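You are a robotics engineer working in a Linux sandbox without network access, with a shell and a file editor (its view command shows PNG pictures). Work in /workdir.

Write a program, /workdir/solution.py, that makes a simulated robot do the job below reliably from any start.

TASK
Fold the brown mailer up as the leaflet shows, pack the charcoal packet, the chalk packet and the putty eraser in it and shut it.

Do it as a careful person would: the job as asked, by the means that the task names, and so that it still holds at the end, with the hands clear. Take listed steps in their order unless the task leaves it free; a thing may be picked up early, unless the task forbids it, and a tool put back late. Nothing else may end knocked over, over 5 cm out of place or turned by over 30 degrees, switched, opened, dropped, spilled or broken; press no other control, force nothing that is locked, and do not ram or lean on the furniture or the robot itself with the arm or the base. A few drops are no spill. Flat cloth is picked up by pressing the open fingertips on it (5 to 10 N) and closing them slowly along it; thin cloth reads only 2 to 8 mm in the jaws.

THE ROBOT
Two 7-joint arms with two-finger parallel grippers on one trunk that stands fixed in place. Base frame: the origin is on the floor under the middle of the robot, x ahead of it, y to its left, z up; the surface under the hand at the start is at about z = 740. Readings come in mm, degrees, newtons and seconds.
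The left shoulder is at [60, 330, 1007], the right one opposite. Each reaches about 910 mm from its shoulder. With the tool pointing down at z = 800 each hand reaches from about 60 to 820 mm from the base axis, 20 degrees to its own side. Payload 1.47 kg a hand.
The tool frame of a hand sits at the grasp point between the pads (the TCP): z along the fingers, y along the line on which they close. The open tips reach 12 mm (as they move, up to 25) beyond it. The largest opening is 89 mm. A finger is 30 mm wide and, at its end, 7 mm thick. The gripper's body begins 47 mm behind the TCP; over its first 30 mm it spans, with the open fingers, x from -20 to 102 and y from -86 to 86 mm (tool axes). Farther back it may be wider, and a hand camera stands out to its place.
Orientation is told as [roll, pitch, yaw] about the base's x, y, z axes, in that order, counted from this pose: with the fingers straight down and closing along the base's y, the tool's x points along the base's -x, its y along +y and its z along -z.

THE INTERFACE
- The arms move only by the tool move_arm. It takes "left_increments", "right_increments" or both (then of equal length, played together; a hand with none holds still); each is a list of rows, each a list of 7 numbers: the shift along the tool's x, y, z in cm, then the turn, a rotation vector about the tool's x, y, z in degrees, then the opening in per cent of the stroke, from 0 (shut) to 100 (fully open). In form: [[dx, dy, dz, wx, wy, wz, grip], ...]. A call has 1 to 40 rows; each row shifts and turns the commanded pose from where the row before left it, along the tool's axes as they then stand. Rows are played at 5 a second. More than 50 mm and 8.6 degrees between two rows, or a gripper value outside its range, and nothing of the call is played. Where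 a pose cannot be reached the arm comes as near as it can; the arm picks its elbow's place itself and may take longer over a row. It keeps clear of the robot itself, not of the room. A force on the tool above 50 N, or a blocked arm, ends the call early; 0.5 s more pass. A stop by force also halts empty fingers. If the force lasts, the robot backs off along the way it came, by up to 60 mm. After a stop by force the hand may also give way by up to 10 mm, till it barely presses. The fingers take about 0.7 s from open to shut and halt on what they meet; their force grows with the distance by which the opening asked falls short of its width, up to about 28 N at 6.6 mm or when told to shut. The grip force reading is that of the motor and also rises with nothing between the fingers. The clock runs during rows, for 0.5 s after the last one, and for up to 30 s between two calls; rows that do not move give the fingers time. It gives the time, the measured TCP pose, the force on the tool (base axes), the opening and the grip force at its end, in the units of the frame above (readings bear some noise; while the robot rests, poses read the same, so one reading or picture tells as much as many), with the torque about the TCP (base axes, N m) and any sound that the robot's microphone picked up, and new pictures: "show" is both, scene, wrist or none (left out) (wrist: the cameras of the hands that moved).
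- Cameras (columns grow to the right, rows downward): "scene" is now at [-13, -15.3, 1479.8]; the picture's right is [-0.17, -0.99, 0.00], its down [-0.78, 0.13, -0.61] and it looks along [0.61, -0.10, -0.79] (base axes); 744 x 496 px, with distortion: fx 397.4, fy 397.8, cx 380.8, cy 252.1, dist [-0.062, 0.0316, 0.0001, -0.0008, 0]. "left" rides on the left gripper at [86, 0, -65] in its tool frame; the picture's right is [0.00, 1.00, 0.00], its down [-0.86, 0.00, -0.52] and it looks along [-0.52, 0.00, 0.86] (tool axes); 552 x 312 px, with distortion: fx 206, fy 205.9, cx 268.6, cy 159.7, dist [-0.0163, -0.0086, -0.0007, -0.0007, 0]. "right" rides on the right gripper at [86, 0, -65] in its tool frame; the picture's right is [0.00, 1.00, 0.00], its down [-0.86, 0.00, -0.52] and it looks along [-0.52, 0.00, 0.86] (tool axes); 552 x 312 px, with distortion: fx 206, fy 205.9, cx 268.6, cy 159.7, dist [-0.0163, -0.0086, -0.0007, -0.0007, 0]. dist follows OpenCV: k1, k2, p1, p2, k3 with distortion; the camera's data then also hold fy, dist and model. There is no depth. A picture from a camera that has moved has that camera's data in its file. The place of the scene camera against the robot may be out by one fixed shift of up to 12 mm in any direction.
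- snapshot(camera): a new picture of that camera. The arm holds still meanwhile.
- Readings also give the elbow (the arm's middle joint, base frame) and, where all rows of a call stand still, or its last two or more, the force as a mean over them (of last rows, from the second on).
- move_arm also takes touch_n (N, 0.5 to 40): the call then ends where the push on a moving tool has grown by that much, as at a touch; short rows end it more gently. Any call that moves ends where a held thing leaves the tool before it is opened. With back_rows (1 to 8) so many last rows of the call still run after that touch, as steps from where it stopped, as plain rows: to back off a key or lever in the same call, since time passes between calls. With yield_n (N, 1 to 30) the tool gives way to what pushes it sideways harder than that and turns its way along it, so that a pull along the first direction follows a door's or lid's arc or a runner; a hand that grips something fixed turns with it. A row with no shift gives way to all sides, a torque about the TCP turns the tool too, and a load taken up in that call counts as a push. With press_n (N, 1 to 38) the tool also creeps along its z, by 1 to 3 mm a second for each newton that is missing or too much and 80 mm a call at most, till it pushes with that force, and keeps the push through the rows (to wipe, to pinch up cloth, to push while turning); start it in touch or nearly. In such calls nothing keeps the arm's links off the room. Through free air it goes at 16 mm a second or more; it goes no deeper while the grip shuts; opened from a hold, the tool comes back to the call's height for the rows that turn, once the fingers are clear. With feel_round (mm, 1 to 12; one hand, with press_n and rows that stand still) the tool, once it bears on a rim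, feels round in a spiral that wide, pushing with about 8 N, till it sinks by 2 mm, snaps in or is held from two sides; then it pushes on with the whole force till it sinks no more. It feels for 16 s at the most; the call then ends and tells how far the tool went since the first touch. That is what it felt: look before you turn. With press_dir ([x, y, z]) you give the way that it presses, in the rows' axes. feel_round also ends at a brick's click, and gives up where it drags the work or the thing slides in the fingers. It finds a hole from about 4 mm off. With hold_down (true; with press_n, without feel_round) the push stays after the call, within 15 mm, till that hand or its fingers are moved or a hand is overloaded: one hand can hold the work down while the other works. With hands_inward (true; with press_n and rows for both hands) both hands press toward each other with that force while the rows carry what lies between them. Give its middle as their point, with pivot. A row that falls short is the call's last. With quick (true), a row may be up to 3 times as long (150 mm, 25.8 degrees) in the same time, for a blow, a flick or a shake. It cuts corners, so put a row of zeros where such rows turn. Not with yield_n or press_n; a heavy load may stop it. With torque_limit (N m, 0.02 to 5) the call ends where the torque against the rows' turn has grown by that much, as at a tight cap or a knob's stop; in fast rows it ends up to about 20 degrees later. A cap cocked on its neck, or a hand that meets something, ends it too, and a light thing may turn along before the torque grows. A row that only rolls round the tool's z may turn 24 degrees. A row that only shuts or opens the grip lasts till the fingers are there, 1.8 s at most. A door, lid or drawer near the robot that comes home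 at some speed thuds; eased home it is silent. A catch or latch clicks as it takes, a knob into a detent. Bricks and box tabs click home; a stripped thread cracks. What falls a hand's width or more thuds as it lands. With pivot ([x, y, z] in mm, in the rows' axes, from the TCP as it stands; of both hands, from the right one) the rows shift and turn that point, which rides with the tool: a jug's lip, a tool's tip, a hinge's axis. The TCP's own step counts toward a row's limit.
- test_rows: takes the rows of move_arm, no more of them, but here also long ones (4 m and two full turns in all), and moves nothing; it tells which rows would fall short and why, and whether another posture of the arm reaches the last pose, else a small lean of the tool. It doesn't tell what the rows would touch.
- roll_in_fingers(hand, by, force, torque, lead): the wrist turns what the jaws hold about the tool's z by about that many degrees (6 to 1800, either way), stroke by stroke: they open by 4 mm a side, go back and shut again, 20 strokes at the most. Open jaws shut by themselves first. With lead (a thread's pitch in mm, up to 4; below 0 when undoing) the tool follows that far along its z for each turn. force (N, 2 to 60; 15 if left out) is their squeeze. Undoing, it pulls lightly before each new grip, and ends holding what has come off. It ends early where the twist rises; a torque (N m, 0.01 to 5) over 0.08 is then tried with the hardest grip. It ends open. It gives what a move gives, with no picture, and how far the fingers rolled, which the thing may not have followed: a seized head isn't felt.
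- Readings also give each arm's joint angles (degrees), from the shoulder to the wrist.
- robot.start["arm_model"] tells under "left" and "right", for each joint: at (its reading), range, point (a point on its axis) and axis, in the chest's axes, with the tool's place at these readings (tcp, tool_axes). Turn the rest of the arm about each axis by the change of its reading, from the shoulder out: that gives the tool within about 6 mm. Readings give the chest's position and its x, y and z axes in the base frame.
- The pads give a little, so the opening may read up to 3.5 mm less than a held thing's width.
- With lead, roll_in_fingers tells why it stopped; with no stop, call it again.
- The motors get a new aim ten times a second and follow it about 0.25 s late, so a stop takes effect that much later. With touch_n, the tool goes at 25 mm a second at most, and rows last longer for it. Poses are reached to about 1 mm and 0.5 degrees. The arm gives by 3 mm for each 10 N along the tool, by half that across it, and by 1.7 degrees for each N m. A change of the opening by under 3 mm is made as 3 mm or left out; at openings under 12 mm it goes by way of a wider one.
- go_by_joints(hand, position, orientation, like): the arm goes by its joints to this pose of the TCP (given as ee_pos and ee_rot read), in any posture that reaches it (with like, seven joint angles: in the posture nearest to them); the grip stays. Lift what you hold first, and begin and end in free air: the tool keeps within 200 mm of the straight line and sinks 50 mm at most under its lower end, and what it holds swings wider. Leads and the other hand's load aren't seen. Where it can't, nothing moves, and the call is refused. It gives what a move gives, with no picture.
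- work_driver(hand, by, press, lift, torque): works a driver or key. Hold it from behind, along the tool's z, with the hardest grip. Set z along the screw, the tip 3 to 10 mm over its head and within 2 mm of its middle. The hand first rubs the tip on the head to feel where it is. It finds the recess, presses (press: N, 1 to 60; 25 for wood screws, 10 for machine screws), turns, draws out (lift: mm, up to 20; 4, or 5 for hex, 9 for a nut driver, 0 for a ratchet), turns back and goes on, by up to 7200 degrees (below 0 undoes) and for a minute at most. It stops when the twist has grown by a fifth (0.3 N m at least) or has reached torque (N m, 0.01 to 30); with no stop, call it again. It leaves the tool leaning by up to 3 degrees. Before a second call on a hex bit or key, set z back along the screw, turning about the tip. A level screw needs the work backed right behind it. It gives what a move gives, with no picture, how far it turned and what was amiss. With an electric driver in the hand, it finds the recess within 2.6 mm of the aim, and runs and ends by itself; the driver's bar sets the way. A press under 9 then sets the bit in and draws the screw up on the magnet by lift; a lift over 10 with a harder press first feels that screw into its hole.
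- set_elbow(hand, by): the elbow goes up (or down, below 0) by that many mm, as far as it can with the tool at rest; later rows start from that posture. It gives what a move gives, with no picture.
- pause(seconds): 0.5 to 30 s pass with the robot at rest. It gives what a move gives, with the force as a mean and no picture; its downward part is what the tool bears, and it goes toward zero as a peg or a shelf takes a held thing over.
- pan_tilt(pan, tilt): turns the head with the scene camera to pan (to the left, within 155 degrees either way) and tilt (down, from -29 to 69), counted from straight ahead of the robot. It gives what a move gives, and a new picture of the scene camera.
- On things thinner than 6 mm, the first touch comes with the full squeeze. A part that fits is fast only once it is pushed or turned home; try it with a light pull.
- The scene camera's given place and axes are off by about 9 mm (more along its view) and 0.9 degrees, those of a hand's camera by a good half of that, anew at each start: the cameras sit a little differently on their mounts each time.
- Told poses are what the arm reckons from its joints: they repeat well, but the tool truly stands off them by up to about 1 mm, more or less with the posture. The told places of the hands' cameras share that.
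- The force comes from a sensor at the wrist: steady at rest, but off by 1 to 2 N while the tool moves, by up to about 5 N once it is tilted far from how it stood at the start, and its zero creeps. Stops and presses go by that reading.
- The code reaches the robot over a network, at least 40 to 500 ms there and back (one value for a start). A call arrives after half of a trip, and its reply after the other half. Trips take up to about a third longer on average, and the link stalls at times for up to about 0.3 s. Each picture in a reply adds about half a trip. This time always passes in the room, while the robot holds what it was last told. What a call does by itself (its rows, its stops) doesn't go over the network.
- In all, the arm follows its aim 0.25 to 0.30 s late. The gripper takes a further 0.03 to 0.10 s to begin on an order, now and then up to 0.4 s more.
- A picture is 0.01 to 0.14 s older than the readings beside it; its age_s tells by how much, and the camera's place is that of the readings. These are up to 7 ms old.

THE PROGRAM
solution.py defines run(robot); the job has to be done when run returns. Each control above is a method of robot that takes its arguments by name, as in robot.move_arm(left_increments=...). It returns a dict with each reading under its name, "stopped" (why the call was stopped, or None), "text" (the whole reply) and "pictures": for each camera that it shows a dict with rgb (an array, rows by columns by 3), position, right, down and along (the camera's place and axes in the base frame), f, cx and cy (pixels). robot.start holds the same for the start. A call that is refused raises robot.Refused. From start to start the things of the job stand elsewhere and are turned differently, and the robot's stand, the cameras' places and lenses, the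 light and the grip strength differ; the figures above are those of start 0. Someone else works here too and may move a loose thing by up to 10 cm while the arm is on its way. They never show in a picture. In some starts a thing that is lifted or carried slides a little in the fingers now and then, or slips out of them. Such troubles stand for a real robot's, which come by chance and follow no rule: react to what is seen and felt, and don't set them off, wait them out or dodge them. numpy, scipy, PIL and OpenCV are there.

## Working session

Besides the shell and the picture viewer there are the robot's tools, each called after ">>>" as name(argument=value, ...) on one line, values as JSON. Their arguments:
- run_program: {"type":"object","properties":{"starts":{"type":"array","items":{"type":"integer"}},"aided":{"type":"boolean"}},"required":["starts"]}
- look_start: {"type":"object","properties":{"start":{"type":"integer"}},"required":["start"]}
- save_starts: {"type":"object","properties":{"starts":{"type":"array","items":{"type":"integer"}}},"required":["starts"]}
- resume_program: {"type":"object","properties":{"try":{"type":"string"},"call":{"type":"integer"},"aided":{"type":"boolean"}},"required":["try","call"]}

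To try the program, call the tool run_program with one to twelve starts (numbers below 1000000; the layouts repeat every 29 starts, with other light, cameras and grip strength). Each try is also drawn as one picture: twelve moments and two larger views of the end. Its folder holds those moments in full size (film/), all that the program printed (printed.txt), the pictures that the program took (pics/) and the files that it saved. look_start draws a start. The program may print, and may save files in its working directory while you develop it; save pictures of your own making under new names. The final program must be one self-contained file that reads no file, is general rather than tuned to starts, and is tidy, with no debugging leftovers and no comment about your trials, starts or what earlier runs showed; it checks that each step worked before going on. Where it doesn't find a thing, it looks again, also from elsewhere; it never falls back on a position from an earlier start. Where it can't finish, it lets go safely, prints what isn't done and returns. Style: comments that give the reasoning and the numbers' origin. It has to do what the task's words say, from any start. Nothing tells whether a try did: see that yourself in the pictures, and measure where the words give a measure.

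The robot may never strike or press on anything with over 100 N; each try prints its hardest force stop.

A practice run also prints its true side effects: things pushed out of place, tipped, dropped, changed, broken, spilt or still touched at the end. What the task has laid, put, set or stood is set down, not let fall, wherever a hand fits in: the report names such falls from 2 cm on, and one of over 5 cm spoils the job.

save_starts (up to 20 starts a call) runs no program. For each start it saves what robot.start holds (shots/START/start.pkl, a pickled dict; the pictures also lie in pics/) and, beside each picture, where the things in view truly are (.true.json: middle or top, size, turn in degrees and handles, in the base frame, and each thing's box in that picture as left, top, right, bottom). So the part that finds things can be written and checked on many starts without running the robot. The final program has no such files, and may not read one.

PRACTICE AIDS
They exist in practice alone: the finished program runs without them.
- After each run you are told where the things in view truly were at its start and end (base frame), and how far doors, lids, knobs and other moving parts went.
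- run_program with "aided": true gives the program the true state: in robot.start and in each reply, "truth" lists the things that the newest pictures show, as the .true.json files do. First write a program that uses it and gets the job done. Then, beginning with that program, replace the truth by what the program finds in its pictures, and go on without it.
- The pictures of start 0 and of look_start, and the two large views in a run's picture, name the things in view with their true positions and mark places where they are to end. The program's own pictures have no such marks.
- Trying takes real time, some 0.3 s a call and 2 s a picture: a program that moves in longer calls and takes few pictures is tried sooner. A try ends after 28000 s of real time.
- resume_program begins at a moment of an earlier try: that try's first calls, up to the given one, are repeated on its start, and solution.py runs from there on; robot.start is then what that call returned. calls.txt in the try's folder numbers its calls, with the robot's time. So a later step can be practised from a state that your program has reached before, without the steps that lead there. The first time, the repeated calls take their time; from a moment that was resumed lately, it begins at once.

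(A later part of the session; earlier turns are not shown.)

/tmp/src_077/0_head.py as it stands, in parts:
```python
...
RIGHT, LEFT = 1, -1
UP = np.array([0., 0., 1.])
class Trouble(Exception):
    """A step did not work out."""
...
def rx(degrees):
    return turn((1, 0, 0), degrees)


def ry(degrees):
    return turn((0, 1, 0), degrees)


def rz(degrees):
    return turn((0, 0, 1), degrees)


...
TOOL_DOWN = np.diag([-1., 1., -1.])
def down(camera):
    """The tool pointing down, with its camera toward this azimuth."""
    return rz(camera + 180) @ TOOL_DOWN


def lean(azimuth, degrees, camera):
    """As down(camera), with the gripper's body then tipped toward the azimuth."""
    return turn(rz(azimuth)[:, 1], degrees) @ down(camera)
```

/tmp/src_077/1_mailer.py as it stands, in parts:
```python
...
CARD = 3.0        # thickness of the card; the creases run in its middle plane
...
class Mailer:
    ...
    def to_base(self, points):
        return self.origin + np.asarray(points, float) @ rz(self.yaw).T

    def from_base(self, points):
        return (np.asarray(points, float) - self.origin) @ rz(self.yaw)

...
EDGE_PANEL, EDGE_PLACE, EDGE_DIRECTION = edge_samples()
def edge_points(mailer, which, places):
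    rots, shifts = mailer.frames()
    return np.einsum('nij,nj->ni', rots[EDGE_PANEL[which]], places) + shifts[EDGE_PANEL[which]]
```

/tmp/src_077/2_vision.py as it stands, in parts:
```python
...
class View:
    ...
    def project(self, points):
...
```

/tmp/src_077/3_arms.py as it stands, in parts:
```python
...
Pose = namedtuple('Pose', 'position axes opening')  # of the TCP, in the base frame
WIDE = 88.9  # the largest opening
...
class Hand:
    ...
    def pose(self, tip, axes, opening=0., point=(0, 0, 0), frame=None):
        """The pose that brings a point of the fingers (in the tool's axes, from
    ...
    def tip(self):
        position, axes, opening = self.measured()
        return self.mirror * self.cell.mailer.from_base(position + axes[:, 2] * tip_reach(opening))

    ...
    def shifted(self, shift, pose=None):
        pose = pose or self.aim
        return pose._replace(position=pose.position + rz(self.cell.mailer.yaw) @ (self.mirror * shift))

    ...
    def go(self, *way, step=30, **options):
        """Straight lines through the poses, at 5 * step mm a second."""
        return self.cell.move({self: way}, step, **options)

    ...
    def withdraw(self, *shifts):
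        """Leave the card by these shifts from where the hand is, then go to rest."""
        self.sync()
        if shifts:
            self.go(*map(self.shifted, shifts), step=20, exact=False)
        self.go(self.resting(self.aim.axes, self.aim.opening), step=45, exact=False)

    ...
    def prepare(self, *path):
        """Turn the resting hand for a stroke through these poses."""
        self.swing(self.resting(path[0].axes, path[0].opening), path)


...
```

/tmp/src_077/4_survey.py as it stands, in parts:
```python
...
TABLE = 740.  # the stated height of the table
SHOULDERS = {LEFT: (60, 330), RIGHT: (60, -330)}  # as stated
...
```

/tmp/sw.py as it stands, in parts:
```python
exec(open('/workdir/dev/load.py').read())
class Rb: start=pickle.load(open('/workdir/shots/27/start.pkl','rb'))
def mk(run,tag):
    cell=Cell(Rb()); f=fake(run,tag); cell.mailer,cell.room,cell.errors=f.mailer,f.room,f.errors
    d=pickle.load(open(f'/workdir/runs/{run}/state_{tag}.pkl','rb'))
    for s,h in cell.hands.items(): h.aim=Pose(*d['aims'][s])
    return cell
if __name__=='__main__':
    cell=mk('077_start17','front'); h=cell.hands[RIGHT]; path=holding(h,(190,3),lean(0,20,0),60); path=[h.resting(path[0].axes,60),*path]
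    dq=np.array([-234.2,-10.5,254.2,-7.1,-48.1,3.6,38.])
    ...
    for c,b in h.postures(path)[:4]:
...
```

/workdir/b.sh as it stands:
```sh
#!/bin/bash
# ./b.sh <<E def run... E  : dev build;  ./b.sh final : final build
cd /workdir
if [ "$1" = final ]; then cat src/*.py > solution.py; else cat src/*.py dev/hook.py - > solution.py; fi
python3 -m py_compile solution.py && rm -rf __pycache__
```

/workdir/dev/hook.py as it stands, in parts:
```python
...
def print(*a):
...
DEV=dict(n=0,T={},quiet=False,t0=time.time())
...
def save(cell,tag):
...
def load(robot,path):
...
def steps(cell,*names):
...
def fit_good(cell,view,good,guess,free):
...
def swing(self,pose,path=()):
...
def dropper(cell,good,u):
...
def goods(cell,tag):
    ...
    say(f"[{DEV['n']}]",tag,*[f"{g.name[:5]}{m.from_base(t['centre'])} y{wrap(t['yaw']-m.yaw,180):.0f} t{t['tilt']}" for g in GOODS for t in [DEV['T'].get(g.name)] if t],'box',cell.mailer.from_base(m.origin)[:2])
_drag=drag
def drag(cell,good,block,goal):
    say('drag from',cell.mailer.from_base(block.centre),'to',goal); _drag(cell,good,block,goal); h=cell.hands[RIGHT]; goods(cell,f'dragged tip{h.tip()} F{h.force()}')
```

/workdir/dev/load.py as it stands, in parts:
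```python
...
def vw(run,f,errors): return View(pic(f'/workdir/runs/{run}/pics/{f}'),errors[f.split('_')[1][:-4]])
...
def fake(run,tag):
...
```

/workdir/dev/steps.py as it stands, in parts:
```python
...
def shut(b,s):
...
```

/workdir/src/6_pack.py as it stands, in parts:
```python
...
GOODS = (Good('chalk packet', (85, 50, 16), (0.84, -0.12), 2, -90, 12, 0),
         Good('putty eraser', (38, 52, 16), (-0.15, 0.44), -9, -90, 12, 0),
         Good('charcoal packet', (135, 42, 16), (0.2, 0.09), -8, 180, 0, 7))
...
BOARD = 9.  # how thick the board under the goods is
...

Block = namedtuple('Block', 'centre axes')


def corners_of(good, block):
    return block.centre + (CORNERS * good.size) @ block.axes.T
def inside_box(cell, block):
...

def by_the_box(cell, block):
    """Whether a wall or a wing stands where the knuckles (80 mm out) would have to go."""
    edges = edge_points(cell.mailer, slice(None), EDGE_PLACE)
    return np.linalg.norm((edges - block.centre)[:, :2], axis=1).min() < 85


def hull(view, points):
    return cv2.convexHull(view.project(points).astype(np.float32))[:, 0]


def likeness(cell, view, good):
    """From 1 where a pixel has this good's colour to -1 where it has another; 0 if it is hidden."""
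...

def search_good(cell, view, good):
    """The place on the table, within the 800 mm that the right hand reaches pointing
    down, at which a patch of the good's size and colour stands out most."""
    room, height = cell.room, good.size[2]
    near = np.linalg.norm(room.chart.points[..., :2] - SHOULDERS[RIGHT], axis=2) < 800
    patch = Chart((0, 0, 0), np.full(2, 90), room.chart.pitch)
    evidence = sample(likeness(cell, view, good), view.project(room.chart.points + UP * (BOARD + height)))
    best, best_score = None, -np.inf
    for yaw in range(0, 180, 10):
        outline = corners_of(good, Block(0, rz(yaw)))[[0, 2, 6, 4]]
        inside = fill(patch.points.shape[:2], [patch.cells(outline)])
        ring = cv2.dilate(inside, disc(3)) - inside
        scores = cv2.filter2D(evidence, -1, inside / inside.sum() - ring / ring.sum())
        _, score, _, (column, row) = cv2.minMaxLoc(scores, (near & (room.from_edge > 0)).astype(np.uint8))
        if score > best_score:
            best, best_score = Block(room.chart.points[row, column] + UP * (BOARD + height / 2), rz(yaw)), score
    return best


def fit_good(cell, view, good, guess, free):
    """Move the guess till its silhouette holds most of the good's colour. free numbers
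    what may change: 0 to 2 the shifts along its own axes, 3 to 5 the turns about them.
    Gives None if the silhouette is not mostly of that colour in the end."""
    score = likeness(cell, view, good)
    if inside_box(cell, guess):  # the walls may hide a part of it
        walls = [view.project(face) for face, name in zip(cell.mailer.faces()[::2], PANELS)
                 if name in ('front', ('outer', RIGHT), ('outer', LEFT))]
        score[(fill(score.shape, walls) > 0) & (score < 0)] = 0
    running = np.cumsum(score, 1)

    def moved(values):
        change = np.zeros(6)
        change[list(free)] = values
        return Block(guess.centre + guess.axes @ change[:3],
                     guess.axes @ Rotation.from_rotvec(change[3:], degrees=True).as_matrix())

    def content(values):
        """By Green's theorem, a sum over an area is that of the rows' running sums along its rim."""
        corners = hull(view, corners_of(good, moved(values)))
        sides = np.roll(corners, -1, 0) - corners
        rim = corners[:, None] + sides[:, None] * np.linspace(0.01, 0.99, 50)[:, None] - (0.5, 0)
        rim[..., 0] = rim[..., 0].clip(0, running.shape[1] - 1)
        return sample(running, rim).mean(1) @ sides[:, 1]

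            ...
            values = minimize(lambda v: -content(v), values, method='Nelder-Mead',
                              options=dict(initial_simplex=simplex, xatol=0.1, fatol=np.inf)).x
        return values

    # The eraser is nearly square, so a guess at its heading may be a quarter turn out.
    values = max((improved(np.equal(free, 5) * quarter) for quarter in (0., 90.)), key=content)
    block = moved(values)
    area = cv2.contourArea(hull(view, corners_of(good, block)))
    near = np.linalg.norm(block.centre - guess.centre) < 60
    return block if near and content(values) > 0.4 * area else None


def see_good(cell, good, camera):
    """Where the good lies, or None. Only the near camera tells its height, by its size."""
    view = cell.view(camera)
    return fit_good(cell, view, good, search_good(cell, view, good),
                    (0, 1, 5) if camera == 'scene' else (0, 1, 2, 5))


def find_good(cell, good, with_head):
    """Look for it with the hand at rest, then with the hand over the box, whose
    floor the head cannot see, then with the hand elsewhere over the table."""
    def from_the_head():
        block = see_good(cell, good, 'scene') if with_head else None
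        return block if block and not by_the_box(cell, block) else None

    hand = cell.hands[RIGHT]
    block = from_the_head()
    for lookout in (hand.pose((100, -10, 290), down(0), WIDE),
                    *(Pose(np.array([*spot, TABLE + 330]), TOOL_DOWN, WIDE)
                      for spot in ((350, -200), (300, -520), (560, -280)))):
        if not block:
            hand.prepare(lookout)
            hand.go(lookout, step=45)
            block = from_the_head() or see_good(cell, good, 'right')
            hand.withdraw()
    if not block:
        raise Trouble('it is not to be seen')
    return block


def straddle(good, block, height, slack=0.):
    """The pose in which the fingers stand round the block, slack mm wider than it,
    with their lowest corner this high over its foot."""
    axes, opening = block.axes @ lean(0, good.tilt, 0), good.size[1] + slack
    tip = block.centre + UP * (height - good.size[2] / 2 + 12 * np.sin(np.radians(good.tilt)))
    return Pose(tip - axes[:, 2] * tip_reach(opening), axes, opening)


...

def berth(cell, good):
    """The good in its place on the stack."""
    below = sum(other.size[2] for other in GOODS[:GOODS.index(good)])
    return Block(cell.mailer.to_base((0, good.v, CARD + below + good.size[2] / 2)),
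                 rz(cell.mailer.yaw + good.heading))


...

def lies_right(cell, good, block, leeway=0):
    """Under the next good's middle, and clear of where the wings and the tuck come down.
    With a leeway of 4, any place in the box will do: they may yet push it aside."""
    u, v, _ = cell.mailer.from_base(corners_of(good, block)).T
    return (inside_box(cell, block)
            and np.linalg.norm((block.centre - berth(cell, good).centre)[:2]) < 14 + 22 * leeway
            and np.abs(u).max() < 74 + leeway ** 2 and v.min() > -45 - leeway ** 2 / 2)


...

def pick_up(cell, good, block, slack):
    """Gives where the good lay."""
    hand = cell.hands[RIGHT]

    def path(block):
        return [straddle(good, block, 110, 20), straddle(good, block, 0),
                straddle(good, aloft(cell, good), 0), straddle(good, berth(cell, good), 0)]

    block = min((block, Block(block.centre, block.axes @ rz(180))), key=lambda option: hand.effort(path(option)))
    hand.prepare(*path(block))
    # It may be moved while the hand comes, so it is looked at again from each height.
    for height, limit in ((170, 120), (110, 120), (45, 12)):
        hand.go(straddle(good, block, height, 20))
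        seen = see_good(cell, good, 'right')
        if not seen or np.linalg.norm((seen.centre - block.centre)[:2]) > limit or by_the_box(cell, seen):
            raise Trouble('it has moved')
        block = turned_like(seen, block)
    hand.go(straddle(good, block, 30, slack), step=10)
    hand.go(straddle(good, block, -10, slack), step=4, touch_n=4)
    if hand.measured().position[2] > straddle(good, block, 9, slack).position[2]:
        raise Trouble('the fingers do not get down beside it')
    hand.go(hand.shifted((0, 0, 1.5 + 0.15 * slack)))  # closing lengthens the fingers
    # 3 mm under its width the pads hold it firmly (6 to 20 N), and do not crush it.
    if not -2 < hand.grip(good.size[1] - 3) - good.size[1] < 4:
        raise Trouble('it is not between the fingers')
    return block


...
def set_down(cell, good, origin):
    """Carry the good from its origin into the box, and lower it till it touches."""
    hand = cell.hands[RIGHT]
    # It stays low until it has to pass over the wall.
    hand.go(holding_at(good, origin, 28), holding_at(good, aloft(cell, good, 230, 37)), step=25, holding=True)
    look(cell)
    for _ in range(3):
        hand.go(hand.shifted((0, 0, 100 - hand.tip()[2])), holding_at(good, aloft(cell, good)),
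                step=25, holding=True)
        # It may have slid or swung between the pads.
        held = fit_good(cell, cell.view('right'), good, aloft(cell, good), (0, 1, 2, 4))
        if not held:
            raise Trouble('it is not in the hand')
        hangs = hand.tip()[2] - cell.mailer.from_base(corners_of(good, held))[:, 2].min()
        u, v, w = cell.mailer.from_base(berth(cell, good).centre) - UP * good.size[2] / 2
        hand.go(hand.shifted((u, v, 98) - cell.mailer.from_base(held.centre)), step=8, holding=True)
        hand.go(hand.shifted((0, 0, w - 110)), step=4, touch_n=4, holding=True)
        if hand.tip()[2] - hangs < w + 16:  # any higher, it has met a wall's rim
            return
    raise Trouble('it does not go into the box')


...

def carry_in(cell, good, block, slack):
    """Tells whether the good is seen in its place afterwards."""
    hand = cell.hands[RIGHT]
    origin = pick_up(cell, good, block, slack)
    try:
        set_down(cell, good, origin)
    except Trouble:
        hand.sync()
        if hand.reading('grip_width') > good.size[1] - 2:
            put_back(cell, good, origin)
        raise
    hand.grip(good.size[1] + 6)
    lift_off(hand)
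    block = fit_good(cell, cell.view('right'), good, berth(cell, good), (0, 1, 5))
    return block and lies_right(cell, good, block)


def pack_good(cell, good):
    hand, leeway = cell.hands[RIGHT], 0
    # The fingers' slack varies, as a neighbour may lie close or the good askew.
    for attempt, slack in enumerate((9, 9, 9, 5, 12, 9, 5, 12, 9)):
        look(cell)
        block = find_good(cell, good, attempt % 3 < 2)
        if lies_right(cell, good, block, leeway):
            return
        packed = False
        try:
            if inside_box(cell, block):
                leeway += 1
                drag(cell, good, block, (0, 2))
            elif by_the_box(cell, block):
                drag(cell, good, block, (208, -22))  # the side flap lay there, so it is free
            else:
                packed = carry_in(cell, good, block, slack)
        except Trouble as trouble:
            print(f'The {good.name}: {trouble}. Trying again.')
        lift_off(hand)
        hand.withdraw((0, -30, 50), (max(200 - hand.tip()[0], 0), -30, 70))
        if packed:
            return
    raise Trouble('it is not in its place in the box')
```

View /tmp/a.png

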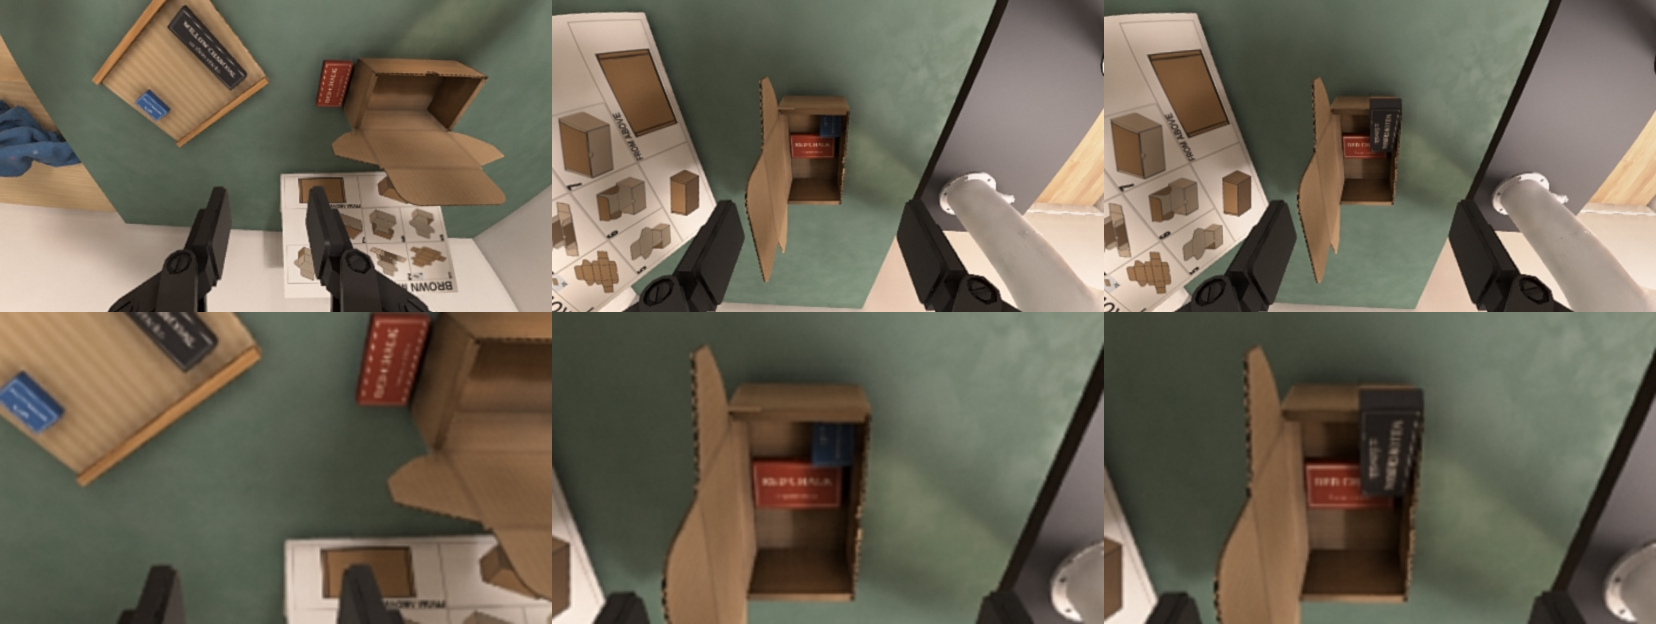

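```bash
cd /workdir
cat > /tmp/f.py <<'E'
exec(open('/workdir/dev/load.py').read())
cell=fake('078_start17','chalk'); cell.hands={}
v=vw('078_start17','586_right.png',cell.errors); good=GOODS[1]
g=search_good(cell,v,good); print(cell.mailer.from_base(g.centre))
L=likeness(cell,v,good); x,y=v.project([cell.mailer.to_base((53,-28,27))])[0].round().astype(int)
print(np.round(v.red[y-8:y+9:2,x-8:x+9:2],2).tolist()[4],np.round(v.blue[y-8:y+9:2,x-8:x+9:2],2).tolist()[4],v.rgb[y,x]); print(L[y-12:y+13:2,x-12:x+13:2])
for free in ((0,1,5),(0,1,2,5)):
    b=fit_good(cell,v,good,g,free); print(b and cell.mailer.from_base(b.centre))
E
python3 /tmp/f.py
```

```text
[ 52.7 -29.   17. ]
[0.0, 0.07, 0.08, -0.0, -0.03, 0.06, 0.07, -0.02, 0.01] [0.29, 0.21, 0.21, 0.3, 0.32, 0.25, 0.28, 0.32, 0.31] [23.5 26.3 31.1]
[[-1.  -1.  -1.  -1.  -1.  -1.  -1.  -1.  -1.  -1.  -1.  -1.  -1. ]
 [-1.  -1.  -1.  -1.  -1.  -1.  -1.  -1.  -1.  -1.  -1.  -1.  -1. ]
 [-1.  -1.  -1.  -1.  -1.  -1.  -1.  -1.  -1.  -1.  -1.  -1.  -1. ]
 [-1.  -1.   0.6  0.   0.   1.   1.  -0.  -1.   0.6 -0.  -1.  -1. ]
 [-1.  -1.   0.7  0.7  1.   1.   1.   1.   1.   1.   1.  -0.7 -1. ]
 [-1.  -1.   0.7  0.7  1.   1.   1.   1.   1.   1.   1.  -0.5 -1. ]
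 [-1.  -0.5  1.   1.   1.   1.   1.   1.   1.   1.   1.  -0.8 -1. ]
 [-1.   0.6  1.   1.   1.   1.   1.   1.   1.   1.   1.  -0.8 -1. ]
 [-1.   1.   1.   1.   1.   1.   1.   1.   1.   1.   1.  -0.6 -1. ]
 [-1.   1.   1.   1.   1.   1.   1.   1.   1.   1.   1.  -1.  -1. ]
 [-1.   1.   1.   1.   1.   1.   1.   1.   1.   1.   1.  -1.  -1. ]
 [-1.   1.   1.   1.   1.   1.   1.   1.   1.   1.   1.  -1.  -1. ]
 [-1.  -0.3  1.   1.   1.   1.   1.   0.8  0.8  1.   0.2 -1.  -1. ]]
None
None
```

```bash
cd /workdir && cat >> /tmp/f.py <<'E'
src=open('/workdir/src/6_pack.py').read()
i=src.index('def fit_good'); j=src.index('def see_good')
exec(src[i:j].replace("    near = ","    print(values,content(values),area,content(values*0))\n    near = "))
for free in ((0,1,5),(0,1,2,5)): fit_good(cell,v,good,g,free)
print(cell.mailer.angles)
E
python3 /tmp/f.py | tail -3
```

```text
[-7.6 11.4 93.6] 224.69019 655.7394911333686 137.36841
[-11.5  40.5 -75.7  91.1] 292.16772 447.6760482081445 137.36841
{'front': 90, 'back': 89, ('back ear', -1): 90, ('front ear', -1): 90, ('back ear', 1): 90, ('front ear', 1): 90, ('outer', 1): 90, ('top', 1): 85, ('inner', 1): 95, 'lid': np.float64(-1.7226223501429196), ('outer', -1): 90, ('top', -1): 85, ('inner', -1): 95}
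```

```bash
cd /workdir && python3 - <<'E'
p='src/6_pack.py'; s=open(p).read()
def between(a,b,new):
    global s
    i=s.index(a); j=s.index(b,i) if b else len(s); s=s[:i]+new+s[j:]
def rep(a,b):
    global s
    assert s.count(a)==1,(a,s.count(a)); s=s.replace(a,b)
between('def by_the_box','def hull','''def by_the_box(cell, block):
    """Whether a wall or a wing stands where the hand (170 by 100 mm) would come down on it."""
    edges = (edge_points(cell.mailer, slice(None), EDGE_PLACE) - block.centre) @ block.axes
    return inside_box(cell, block) or (np.abs(edges[:, :2]) < (50, 85)).all(1).any()


''')
rep('''    def content(values):
        """By Green's theorem, a sum over an area is that of the rows' running sums along its rim."""
        corners = hull(view, corners_of(good, moved(values)))
''','''    def content(values, margin=0):
        """By Green's theorem, a sum over an area is that of the rows' running sums along its rim."""
        corners = hull(view, corners_of(good._replace(size=np.add(good.size, margin)), moved(values)))
''')
rep('''    near = np.linalg.norm(block.centre - guess.centre) < 60
    return block if near and content(values) > 0.4 * area else None
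''','''    near = np.linalg.norm(block.centre - guess.centre) < 60
    return block if near and content(values) > max(0.4 * area, content(values, (20, 20, 0))) else None
''')
rep("Gives None if the silhouette is not mostly of that colour in the end.","Gives None unless the silhouette is mostly of that colour in the end, and what is round it is not.")
between('def find_good','def straddle','''def peek(cell, good):
    """The head cannot see the floor of the box, so the left hand looks straight down into it."""
    hand = cell.hands[LEFT]
    way = [hand.pose(tip, lean(0, 20, 180)) for tip in ((170, -50, 200), (0, -25, 140))]
    hand.prepare(*way)
    hand.go(*way)
    block = see_good(cell, good, 'left')
    hand.withdraw((170, -25, 60))
    return block


def find_good(cell, good, with_head):
    """Look for it from the head, then in the box, then with the right hand elsewhere over the table."""
    def from_the_head():
        return see_good(cell, good, 'scene') if with_head else None

    block = from_the_head()
    if not block or by_the_box(cell, block):
        block = peek(cell, good) or block
    for spot in ((300, -520), (520, -280), (350, -100)):
        if not block:
            cell.hands[RIGHT].swing(Pose(np.array([*spot, TABLE + 330]), TOOL_DOWN, WIDE))
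            block = from_the_head() or see_good(cell, good, 'right')
    if not block:
        raise Trouble('it is not to be seen')
    return block


''')
between('def drag','def pick_up','''def nudge(cell, good, block, goal):
    """Where the fingers cannot get round a good, they move it toward the goal (u, v) shut."""
    hand, inside = cell.hands[RIGHT], inside_box(cell, block)
    u, v, _ = cell.mailer.from_base(block.centre)
    end = cell.mailer.from_base(corners_of(good, block))[:, 0].max()
    on_rim = inside and end > 95
    # The hand leans off the nearest wall and off the lid.
    axes = ry(-u / 4 if inside and not on_rim else 25) @ rx(12) @ down(-90)

    def at(*tip):
        return hand.pose(tip, axes, 0, (7, 0, 0))

    spot = (end + 30 if on_rim else u, min(v, 6) if inside else v)
    way = [at(max(spot[0], 200), -45, 160), at(spot[0], -45, 160), at(*spot, 140), at(*spot, 82)]
    hand.prepare(*way, at(*spot, 10), at(*goal, 10))
    hand.go(*way)
    if on_rim:  # pushed by its upper end, it slides in
        hand.go(at(65, spot[1], 82), step=5)
    else:  # pressed on its top, it follows the fingers
        hand.go(at(*spot, 10), step=3, touch_n=3)
        hand.go(hand.shifted((goal[0] - u, goal[1] - v, 0)), step=4,
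                press_n=5, press_dir=(-UP @ hand.aim.axes).tolist())


''')
rep("drag(cell, good, block, (0, 2))","nudge(cell, good, block, (0, good.v))")
rep("drag(cell, good, block, (208, -22))","nudge(cell, good, block, (210, -20))")
open(p,'w').write(s)
h=open('dev/hook.py').read()
h=h.replace("_drag=drag\ndef drag(","_drag=nudge\ndef nudge(")
open('dev/hook.py','w').write(h)
E
./b.sh <<'E'
def run(robot):
    DEV['aided']=True
    cell=load(robot,'077_start17/state_left')
    for good,u,name in zip(GOODS,(125,50,60),('chalk','eraser','charcoal')):
        dropper(cell,good,u); pack_good(cell,good); save(cell,name); goods(cell,'end')
E
```

```text
(no output)
```

>>> resume_program(try="077_start17", call=285, aided=true)

```text
start 17: the program ran to its end; ended at 837 s after 296 calls; force stops 0; side effects: none; picture: runs/079_start17/film.png
truly, at the start (base frame, mm): brown mailer middle [324.0, 181.0, 741.0], turned -110.0 degrees; charcoal packet middle [397.0, -120.0, 757.0], turned 45.0 degrees; brown mailer inside top [328.0, 180.0, 743.0], turned -110.0 degrees; chalk packet middle [455.0, -184.0, 757.0], turned 42.0 degrees; putty eraser middle [509.0, -245.0, 757.0], turned 39.0 degrees; brown mailer back wall middle [407.0, 151.0, 741.0], turned to -0.0 degrees (shut 90.0, open 0.0); brown mailer lid middle [488.0, 121.0, 741.0], turned to -0.0 degrees (shut 90.0, open 0.0); brown mailer right lid wing middle [449.0, 19.0, 741.0], turned to 0.0 degrees (shut 90.0, open 0.0); brown mailer right back ear middle [366.0, 46.0, 741.0], turned to 0.0 degrees (shut 90.0, open 0.0); brown mailer left lid wing middle [525.0, 223.0, 741.0], turned to 0.0 degrees (shut 90.0, open 0.0); brown mailer left back ear middle [445.0, 257.0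, 741.0], turned to 0.0 degrees (shut 90.0, open 0.0); brown mailer tuck flap middle [565.0, 92.0, 741.0], turned to -0.0 degrees (shut 90.0, open 0.0); goods board middle [452.0, -181.0, 750.0], turned 42.0 degrees; brown mailer right outer wall middle [279.0, 59.0, 741.0], turned to -0.0 degrees (shut 90.0, open 0.0); brown mailer left outer wall middle [369.0, 303.0, 741.0], turned to -0.0 degrees (shut 90.0, open 0.0); brown mailer right wall top middle [265.0, 22.0, 741.0], turned to 0.0 degrees (shut 90.0, open 0.0)
truly, at the end (base frame, mm): brown mailer middle [428.0, 237.0, 741.0], turned -85.0 degrees; charcoal packet middle [400.0, 226.0, 777.0], turned 95.0 degrees; brown mailer inside top [432.0, 237.0, 743.0], turned -85.0 degrees; chalk packet middle [430.0, 236.0, 751.0], turned -175.0 degrees; putty eraser middle [430.0, 241.0, 767.0], turned 96.0 degrees; brown mailer left lid wing middle [471.0, 350.0, 863.0], turned to 0.2 degrees (shut 90.0, open 0.0); brown mailer right lid wing middle [489.0, 133.0, 863.0], turned to 0.1 degrees (shut 90.0, open 0.0); brown mailer tuck flap middle [481.0, 241.0, 947.0], turned to -0.0 degrees (shut 90.0, open 0.0); brown mailer right wall top middle [435.0, 147.0, 815.0], turned to 80.3 degrees (shut 90.0, open 0.0); brown mailer left wall top middle [420.0, 327.0, 814.0], turned to 91.8 degrees (shut 90.0, open 0.0); brown mailer right outer wall middle [436.0, 144.0, 778.0], turned to 89.7 degrees (shut 90.0, open 0.0); brown mailer right inner wall middle [435.0, 151.0, 780.0], turned to 99.0 degrees (shut 90.0, open 0.0); brown mailer left outer wall middle [419.0, 330.0, 778.0], turned to 89.6 degrees (shut 90.0, open 0.0); brown mailer lid middle [480.0, 241.0, 864.0], turned to 0.4 degrees (shut 90.0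, open 0.0); brown mailer left inner wall middle [420.0, 323.0, 779.0], turned to 87.6 degrees (shut 90.0, open 0.0); goods board middle [452.0, -181.0, 750.0], turned 42.0 degrees
truly, parts that move: brown mailer back wall turns from 90 (shut) to 0 (open) degrees: -0 at the start, -0 to 89.3 on the way, 89.3 at the end; brown mailer lid turns from 90 (shut) to 0 (open) degrees: -0 at the start, -0 to 0.4 on the way, 0.4 at the end; brown mailer right lid wing turns from 90 (shut) to 0 (open) degrees: 0 at the start, 0 to 0.1 on the way, 0.1 at the end; brown mailer right back ear turns from 90 (shut) to 0 (open) degrees: 0 at the start, 0 to 89.5 on the way, 89.5 at the end; brown mailer left lid wing turns from 90 (shut) to 0 (open) degrees: 0 at the start, 0 to 0.2 on the way, 0.2 at the end; brown mailer left back ear turns from 90 (shut) to 0 (open) degrees: 0 at the start, 0 to 89.5 on the way, 89.5 at the end; brown mailer tuck flap turns from 90 (shut) to 0 (open) degrees: -0 at the start, -0 to -0 on the way, -0 at the end; brown mailer right outer wall turns from 90 (shut) to 0 (open) degrees: -0 at the start, -0 to 89.7 on the way, 89.7 at the end
[314] dropped chalk packet at 125 chalk[125.5  -7.8   8. ] y-89 t0 putty[485.9  39.3  17. ] y-56 t0 charc[351.7 -61.5  17. ] y-50 t0 box [-0.6  0.8]
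drag from [135.8  -6.4 -16.5] to (210, -20)
[335] dragged tip[209.4 -15.4  20.6] F[-1.2  1.7  4.1] chalk[191.3 -24.7   8. ] y-75 t0 putty[485.9  39.   17. ] y-56 t0 charc[351.7 -61.8  17. ] y-50 t0 box [-0.5  1. ]
[377] end chalk[ 0.8  1.9 11. ] y-90 t0 putty[485.9  39.3  17. ] y-56 t0 charc[351.7 -61.5  17. ] y-50 t0 box [-0.4  1.4]
real slip it has slipped out of the fingers
[404] dropped putty eraser at 50 chalk[ 0.8  1.9 11. ] y-90 t0 putty[359.4   5.   17. ] y-27 t0 charc[351.7 -61.5  17. ] y-50 t0 box [-0.6  1.7]
[443] end chalk[ 1.2  1.9 11. ] y-90 t0 putty[ 2.2 -9.2 27. ] y1 t0 charc[352.  -61.4  17. ] y-49 t0 box [-0.6  1.1]
[472] dropped charcoal packet at 60 chalk[ 1.2  1.9 11. ] y-90 t0 putty[ 2.2 -9.2 27. ] y1 t0 charc[ 57.8 -28.1  72. ] y0 t26 box [-0.9  1.7]
drag from [40.7 12.  17. ] to (0, -8)
[491] dragged tip[65.2 13.3 83.1] F[0.5 0.9 0.1] chalk[ 0.9  2.2 11. ] y90 t0 putty[ 1.8 -9.9 27. ] y-0 t0 charc[ 56.3 -29.8  71. ] y-2 t25 box [-0.5  1.5]
drag from [40.9 11.2 17. ] to (0, -8)
[512] dragged tip[66.3 13.6 81.8] F[0.7 0.9 0.2] chalk[ 0.9  2.2 11. ] y90 t0 putty[ 1.8 -9.9 27. ] y-0 t0 charc[ 56.3 -29.8  71. ] y-2 t25 box [-0.5  1.6]
drag from [42.5 -1.6 31.2] to (0, -8)
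[542] dragged tip[63.5  6.8 84.6] F[0.6 1.  0. ] chalk[ 0.9  2.2 11. ] y90 t0 putty[ 0.1 -6.7 27. ] y2 t0 charc[ 17.  -31.3  41. ] y-0 t57 box [-0.5  1.7]
drag from [ 23.6 -24.5 -29.6] to (0, -8)
[564] dragged tip[ 0.9 -1.5 53.8] F[ 2.1 -0.3  1.8] chalk[ 1.   2.1 11. ] y-90 t0 putty[-4.1  1.6 27. ] y1 t0 charc[  8.5 -27.6  42. ] y0 t6 box [-1.7  2.3]
[581] end chalk[ 1.2  1.9 11. ] y-90 t0 putty[-3.8  2.3 27. ] y1 t0 charc[  8.6 -28.8  37. ] y0 t34 box [-1.1  2.2]
```

```bash
cd /workdir; grep -n "fit charc\|fit chalk" runs/079_start17/log.txt | cut -c1-140 | tail -32; ls runs/079_start17/pics | grep left.png | tr '\n' ' '; python3 - <<'E'
import cv2,numpy as np,glob,json
L=[]
for f in sorted(glob.glob('/workdir/runs/079_start17/pics/*_left.json')):
    d=json.load(open(f))
    if d['position'][2]<1010: L.append(f.replace('.json','.png'))
print([f[-12:] for f in L])
a=[cv2.imread(f) for f in L][:6]
a+=[a[0]*0]*(6-len(a))
cv2.imwrite('/tmp/a.png',np.vstack([np.hstack(a[:3]),np.hstack(a[3:])]))
E
```

```text
2:[290] fit chalk (0, 1, 5) err[-0.2  1.2  0. ] -0.9 pitch0.0/0 [418.4 -14.2  17. ]
3:[296] fit chalk (0, 1, 2, 5) err[ 0.7 -1.   2.9] -0.0 pitch0.0/0 [420.7 -13.5  19.9]
4:[299] fit chalk (0, 1, 2, 5) err[ 0.1 -0.2 -0.3] 0.1 pitch0.0/0 [419.9 -14.   16.7]
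5:[302] fit chalk (0, 1, 2, 5) err[-1.2 -2.  -0.8] 0.3 pitch0.0/0 [421.5 -15.4  16.2]
8:[319] fit chalk (0, 1, 5) err[-6.1  1.4  9. ] 0.2 pitch0.0/0 [122.9 -14.1  17. ]
10:[325] fit chalk (0, 1, 2, 5) err[  2.8 -10.7 -24.5] -0.7 pitch0.0/0 [135.8  -6.4 -16.5]
13:[343] fit chalk (0, 1, 5) err[-6.2  0.3  9. ] 1.4 pitch0.0/0 [190.5 -30.6  17. ]
14:[349] fit chalk (0, 1, 2, 5) err[-1.   0.5  1.9] 1.0 pitch0.0/0 [190.8 -25.3   9.9]
15:[352] fit chalk (0, 1, 2, 5) err[-0.5 -0.4  1.6] 0.6 pitch0.0/0 [191.8 -25.    9.6]
16:[355] fit chalk (0, 1, 2, 5) err[-0.4 -0.3 -0.1] 0.3 pitch0.0/0 [191.6 -24.8   7.9]
19:[366] fit chalk (0, 1, 2, 4) err[-0.7  0.8  0.5] 0.4 pitch-0.1/0 [ -0.3  -6.4 104.5]
20:[372] fit chalk (0, 1, 5) err[ 0.8 -0.7  0. ] 1.3 pitch0.0/0 [ 1.2  4.  11. ]
41:[448] fit charc (0, 1, 5) err[1.9 1.  0. ] -0.2 pitch0.0/0 [349.9 -59.9  17. ]
42:[454] fit charc (0, 1, 2, 5) err[ 0.4 -0.7  2.2] -0.0 pitch0.0/0 [351.5 -61.6  19.2]
43:[457] fit charc (0, 1, 2, 5) err[-0.3 -0.9  0.7] -0.0 pitch0.0/0 [351.6 -62.3  17.7]
44:[460] fit charc (0, 1, 2, 5) err[-1.3 -1.4  0.1] 0.1 pitch0.0/0 [352.  -63.3  17.1]
47:[477] fit charc (0, 1, 5) err[ 36.8  19.7 -55. ] 15.0 pitch0.0/26 [40.7 12.  17. ]
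48:[482] fit charc (0, 1, 2, 5) None None
51:[499] fit charc (0, 1, 5) err[ 37.9  18.3 -54. ] 16.2 pitch0.0/25 [40.9 11.2 17. ]
52:[504] fit charc (0, 1, 2, 5) None None
54:[523] fit charc (0, 1, 2, 5) None None
55:[529] fit charc (0, 1, 2, 5) None None
56:[532] fit charc (0, 1, 2, 5) None None
57:[535] fit charc (0, 1, 2, 5) err[ 25.2  15.6 -39.8] 9.8 pitch0.0/25 [42.5 -1.6 31.2]
60:[550] fit charc (0, 1, 5) err[ 23.9  12.2 -24. ] -11.1 pitch0.0/57 [ 6.3 -4.4 17. ]
61:[555] fit charc (0, 1, 2, 5) err[  5.4  -6.8 -70.6] -1.7 pitch0.0/57 [ 23.6 -24.5 -29.6]
63:[572] fit charc (0, 1, 5) err[ 26.4   8.9 -20. ] -11.8 pitch0.0/34 [ 0.8  0.4 17. ]
64:[577] fit charc (0, 1, 2, 5) err[  5.5   1.  -21.2] -5.1 pitch0.0/34 [  6.9 -21.1  15.8]
330_left.png 359_left.png 366_left.png 383_left.png 405_left.png 422_left.png 449_left.png 471_left.png 488_left.png 517_left.png 523_left.png 539_left.png 545_left.png 560_left.png 564_left.png 590_left.png 596_left.png 612_left.png 618_left.png ['366_left.png', '523_left.png', '545_left.png', '564_left.png', '596_left.png', '618_left.png']
```

View /tmp/a.png

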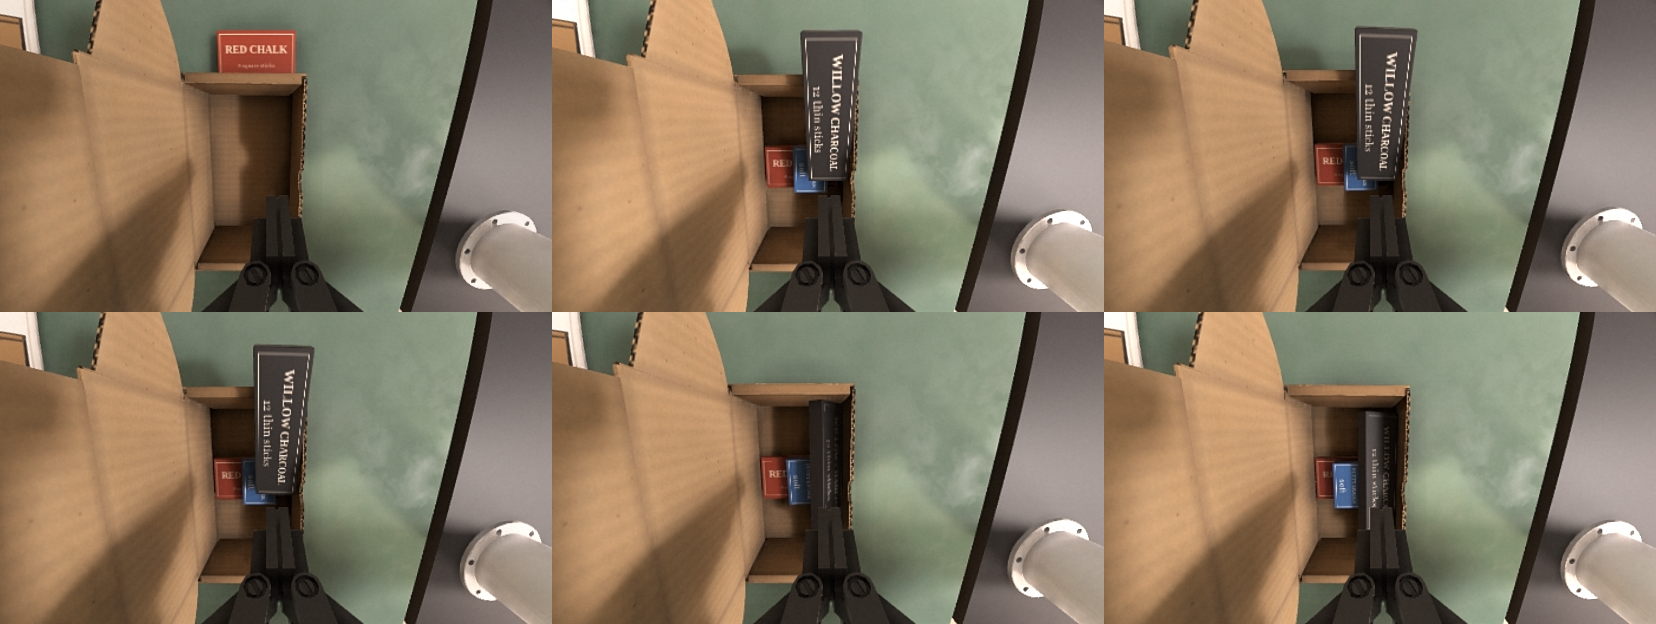

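```bash
cd /workdir && python3 - <<'E'
p='src/6_pack.py'; s=open(p).read()
def between(a,b,new):
    global s
    i=s.index(a); j=s.index(b,i) if b else len(s); s=s[:i]+new+s[j:]
def rep(a,b):
    global s
    assert s.count(a)==1,(a,s.count(a)); s=s.replace(a,b)
rep("def search_good(cell, view, good):","def search_good(cell, view, good, foot):")
rep("UP * (BOARD + height)))","UP * (foot + height)))")
rep("UP * (BOARD + height / 2), rz(yaw))","UP * (foot + height / 2), rz(yaw))")
rep("if inside_box(cell, guess):  # the walls","if by_the_box(cell, guess):  # the walls")
rep('''        change[list(free)] = values
''','''        change[list(free)] = values
        change[2] = max(change[2], TABLE + good.size[2] / 2 - guess.centre[2])  # not through the table
''')
between('def see_good','def peek','''def see_good(cell, good, camera, foot=BOARD):
    """Where the good lies, or None. foot is the height on which it is expected
    to lie; a hand's camera is near enough to tell better, by its size."""
    view = cell.view(camera)
    return fit_good(cell, view, good, search_good(cell, view, good, foot),
                    (0, 1, 5) if camera == 'scene' else (0, 1, 2, 5))


''')
rep("block = see_good(cell, good, 'left')","block = see_good(cell, good, 'left', stack_under(good))")
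between('def berth','def lies_right','''def stack_under(good):
    return CARD + sum(other.size[2] for other in GOODS[:GOODS.index(good)])


def berth(cell, good):
    """The good in its place on the stack."""
    return Block(cell.mailer.to_base((0, good.v, stack_under(good) + good.size[2] / 2)),
                 rz(cell.mailer.yaw + good.heading))


def aloft(cell, good, u=0., w=95.):
    """The good carried with its foot at the height w, 7 mm further from the lid than it ends."""
    return Block(cell.mailer.to_base((u, good.v - 7, w + good.size[2] / 2)),
                 rz(cell.mailer.yaw) @ rx(good.roll) @ rz(good.heading))


''')
rep('''        u, v, w = cell.mailer.from_base(berth(cell, good).centre) - UP * good.size[2] / 2
        hand.go(hand.shifted((u, v, 98) - cell.mailer.from_base(held.centre)), step=8, holding=True)
        hand.go(hand.shifted((0, 0, w - 110)), step=4, touch_n=4, holding=True)
        if hand.tip()[2] - hangs < w + 16:''','''        hand.go(hand.shifted((0, good.v, 98) - cell.mailer.from_base(held.centre)), step=8, holding=True)
        hand.go(hand.shifted((0, 0, stack_under(good) - 110)), step=4, touch_n=4, holding=True)
        if hand.tip()[2] - hangs < stack_under(good) + 16:''')
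rep('''            else:
                packed = carry_in''','''            elif attempt in (3, 6):  # a neighbour may leave no room for a finger, on either side
                aside = block.centre + 20 * (-1) ** attempt * block.axes[:, 1]
                nudge(cell, good, block, cell.mailer.from_base(aside)[:2])
            else:
                packed = carry_in''')
rep('''    # The fingers' slack varies, as a neighbour may lie close or the good askew.
    for attempt, slack in enumerate((9, 9, 9, 5, 12, 9, 5, 12, 9)):''','''    for attempt in range(9):''')
rep("carry_in(cell, good, block, slack)\n        except","carry_in(cell, good, block, slack=(9, 9, 5)[attempt % 3])\n        except")
open(p,'w').write(s)
E
cat > /tmp/f.py <<'E'
exec(open('/workdir/dev/load.py').read())
cell=fake('079_start17','eraser'); cell.hands={}
for n,g in ((366,0),(523,2),(545,2),(564,2),(596,2),(618,2),(618,1)):
    v=vw('079_start17',f'{n}_left.png',cell.errors); good=GOODS[g]; cell.view=lambda c:v
    b=see_good(cell,good,'left',stack_under(good)); print(n,b and (cell.mailer.from_base(b.centre),np.degrees(np.arctan2(b.axes[1,0],b.axes[0,0]))-cell.mailer.yaw))
E
python3 /tmp/f.py
```

```text
366 (array([125.1,  -6.8,   8. ]), np.float64(90.20265928108653))
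523 (array([ 63.4, -27.9,  62.4]), np.float64(178.5499548644686))
545 (array([ 58.5, -29.3,  70.4]), np.float64(177.96834416667832))
564 (array([ 55.2, -28.8,  78.4]), np.float64(177.14356043791622))
596 None
618 None
618 (array([-10.4,  11.5,   8. ]), np.float64(81.14639667263255))
```

```bash
cd /workdir && cat > /tmp/f.py <<'E'
exec(open('/tmp/sw.py').read().split("if __name__")[0])
src=open('/workdir/src/6_pack.py').read()
i=src.index('def fit_good'); j=src.index('def see_good')
exec(src[i:j].replace("    near = ","    print(cell.mailer.from_base(block.centre),content(values)/area,content(values,(20,20,0))/area); S.append(np.dstack([(score+1)*127]*3).astype(np.uint8)); cv2.polylines(S[-1],[hull(view,corners_of(good,block)).astype(np.int32)],True,(0,0,255))\n    near = "))
cell=mk('079_start17','eraser'); S=[]
h=cell.hands[LEFT]; P=h.pose((0,-25,140),lean(0,20,180)); h.measured=lambda:P; cell.hands={LEFT:h}
for n,g in ((366,0),(523,2),(564,2),(596,2),(618,2),(618,1)):
    v=vw('079_start17',f'{n}_left.png',cell.errors); good=GOODS[g]; cell.view=lambda c:v
    b=see_good(cell,good,'left',stack_under(good)); print(n,b is not None)
cv2.imwrite('/tmp/a.png',np.hstack([s[:,160:380] for s in S]))
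E
python3 /tmp/f.py
```

```text
[125.1  -6.8   8. ] 0.8497443 0.36697716
366 True
[ 63.4 -27.9  62.4] 0.96533173 0.661345
523 True
[ 50.5 -28.9  88.7] 0.8028042 0.30087554
564 True
[   4.9 -110.2  235.3] 0.6287656 -0.13811338
596 False
[  23.5 -131.9  178.6] 0.5717036 0.4756485
618 False
[-10.6  11.6   8. ] 0.6786812 -0.16309844
618 True
```

View /tmp/a.png

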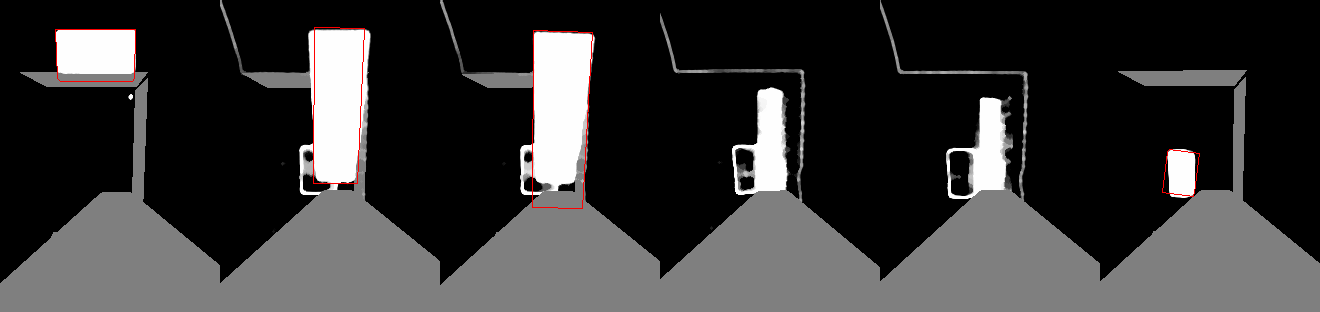

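```bash
cd /workdir && python3 - <<'E'
p='src/6_pack.py'; s=open(p).read()
def between(a,b,new):
    global s
    i=s.index(a); j=s.index(b,i) if b else len(s); s=s[:i]+new+s[j:]
def rep(a,b):
    global s
    assert s.count(a)==1,(a,s.count(a)); s=s.replace(a,b)
between('def search_good','    patch = ','''def search_good(cell, view, good, region):
    """The place on the table at which a patch of the good's size and colour stands out most."""
    (middle, radius, foot), room, height = region, cell.room, good.size[2]
    near = np.linalg.norm(room.chart.points[..., :2] - middle[:2], axis=2) < radius
''')
between('def see_good','def find_good','''def see_good(cell, good, camera, region=WITHIN_REACH):
    """Where the good lies, or None. Only a hand's camera is near enough to tell its height, by its size."""
    view = cell.view(camera)
    return fit_good(cell, view, good, search_good(cell, view, good, region),
                    (0, 1, 5) if camera == 'scene' else (0, 1, 2, 5))


def peek(cell, good):
    """The head cannot see the floor of the box, so the left hand looks straight down into it."""
    hand = cell.hands[LEFT]
    way = [hand.pose(tip, lean(0, 20, 180), 50) for tip in ((170, -55, 200), (0, -32, 140))]
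    hand.prepare(*way)
    hand.go(*way)
    block = see_good(cell, good, 'left', Region(cell.mailer.origin, 180, stack_under(good)))
    hand.withdraw((170, -25, 60))
    return block


''')
rep('''Block = namedtuple('Block', 'centre axes')
''','''Block = namedtuple('Block', 'centre axes')
Region = namedtuple('Region', 'middle radius foot')  # where to search, and on what height
WITHIN_REACH = Region(SHOULDERS[RIGHT], 800, BOARD)  # of the right hand, pointing down
''')
open(p,'w').write(s)
E
sed -i "s/see_good(cell,good,'left',stack_under(good))/see_good(cell,good,'left',Region(cell.mailer.origin,180,stack_under(good)))/" /tmp/f.py; python3 /tmp/f.py | tail -6
./b.sh <<'E'
def run(robot):
    DEV['aided']=True
    cell=load(robot,'077_start17/state_left')
    for good,u,name in zip(GOODS,(45,55,70),('chalk','eraser','charcoal')):
        dropper(cell,good,u); pack_good(cell,good); save(cell,name); goods(cell,'end')
    steps(cell,'tuck','lwing','rwing','lid')
E
```

```text
[ 12.8 -30.1  50.1] 0.39008906 0.10308412
596 False
[-10.5 -21.    8. ] 0.5165518 0.2987677
618 True
[-10.6  11.6   8. ] 0.6786812 -0.16309844
618 True
```

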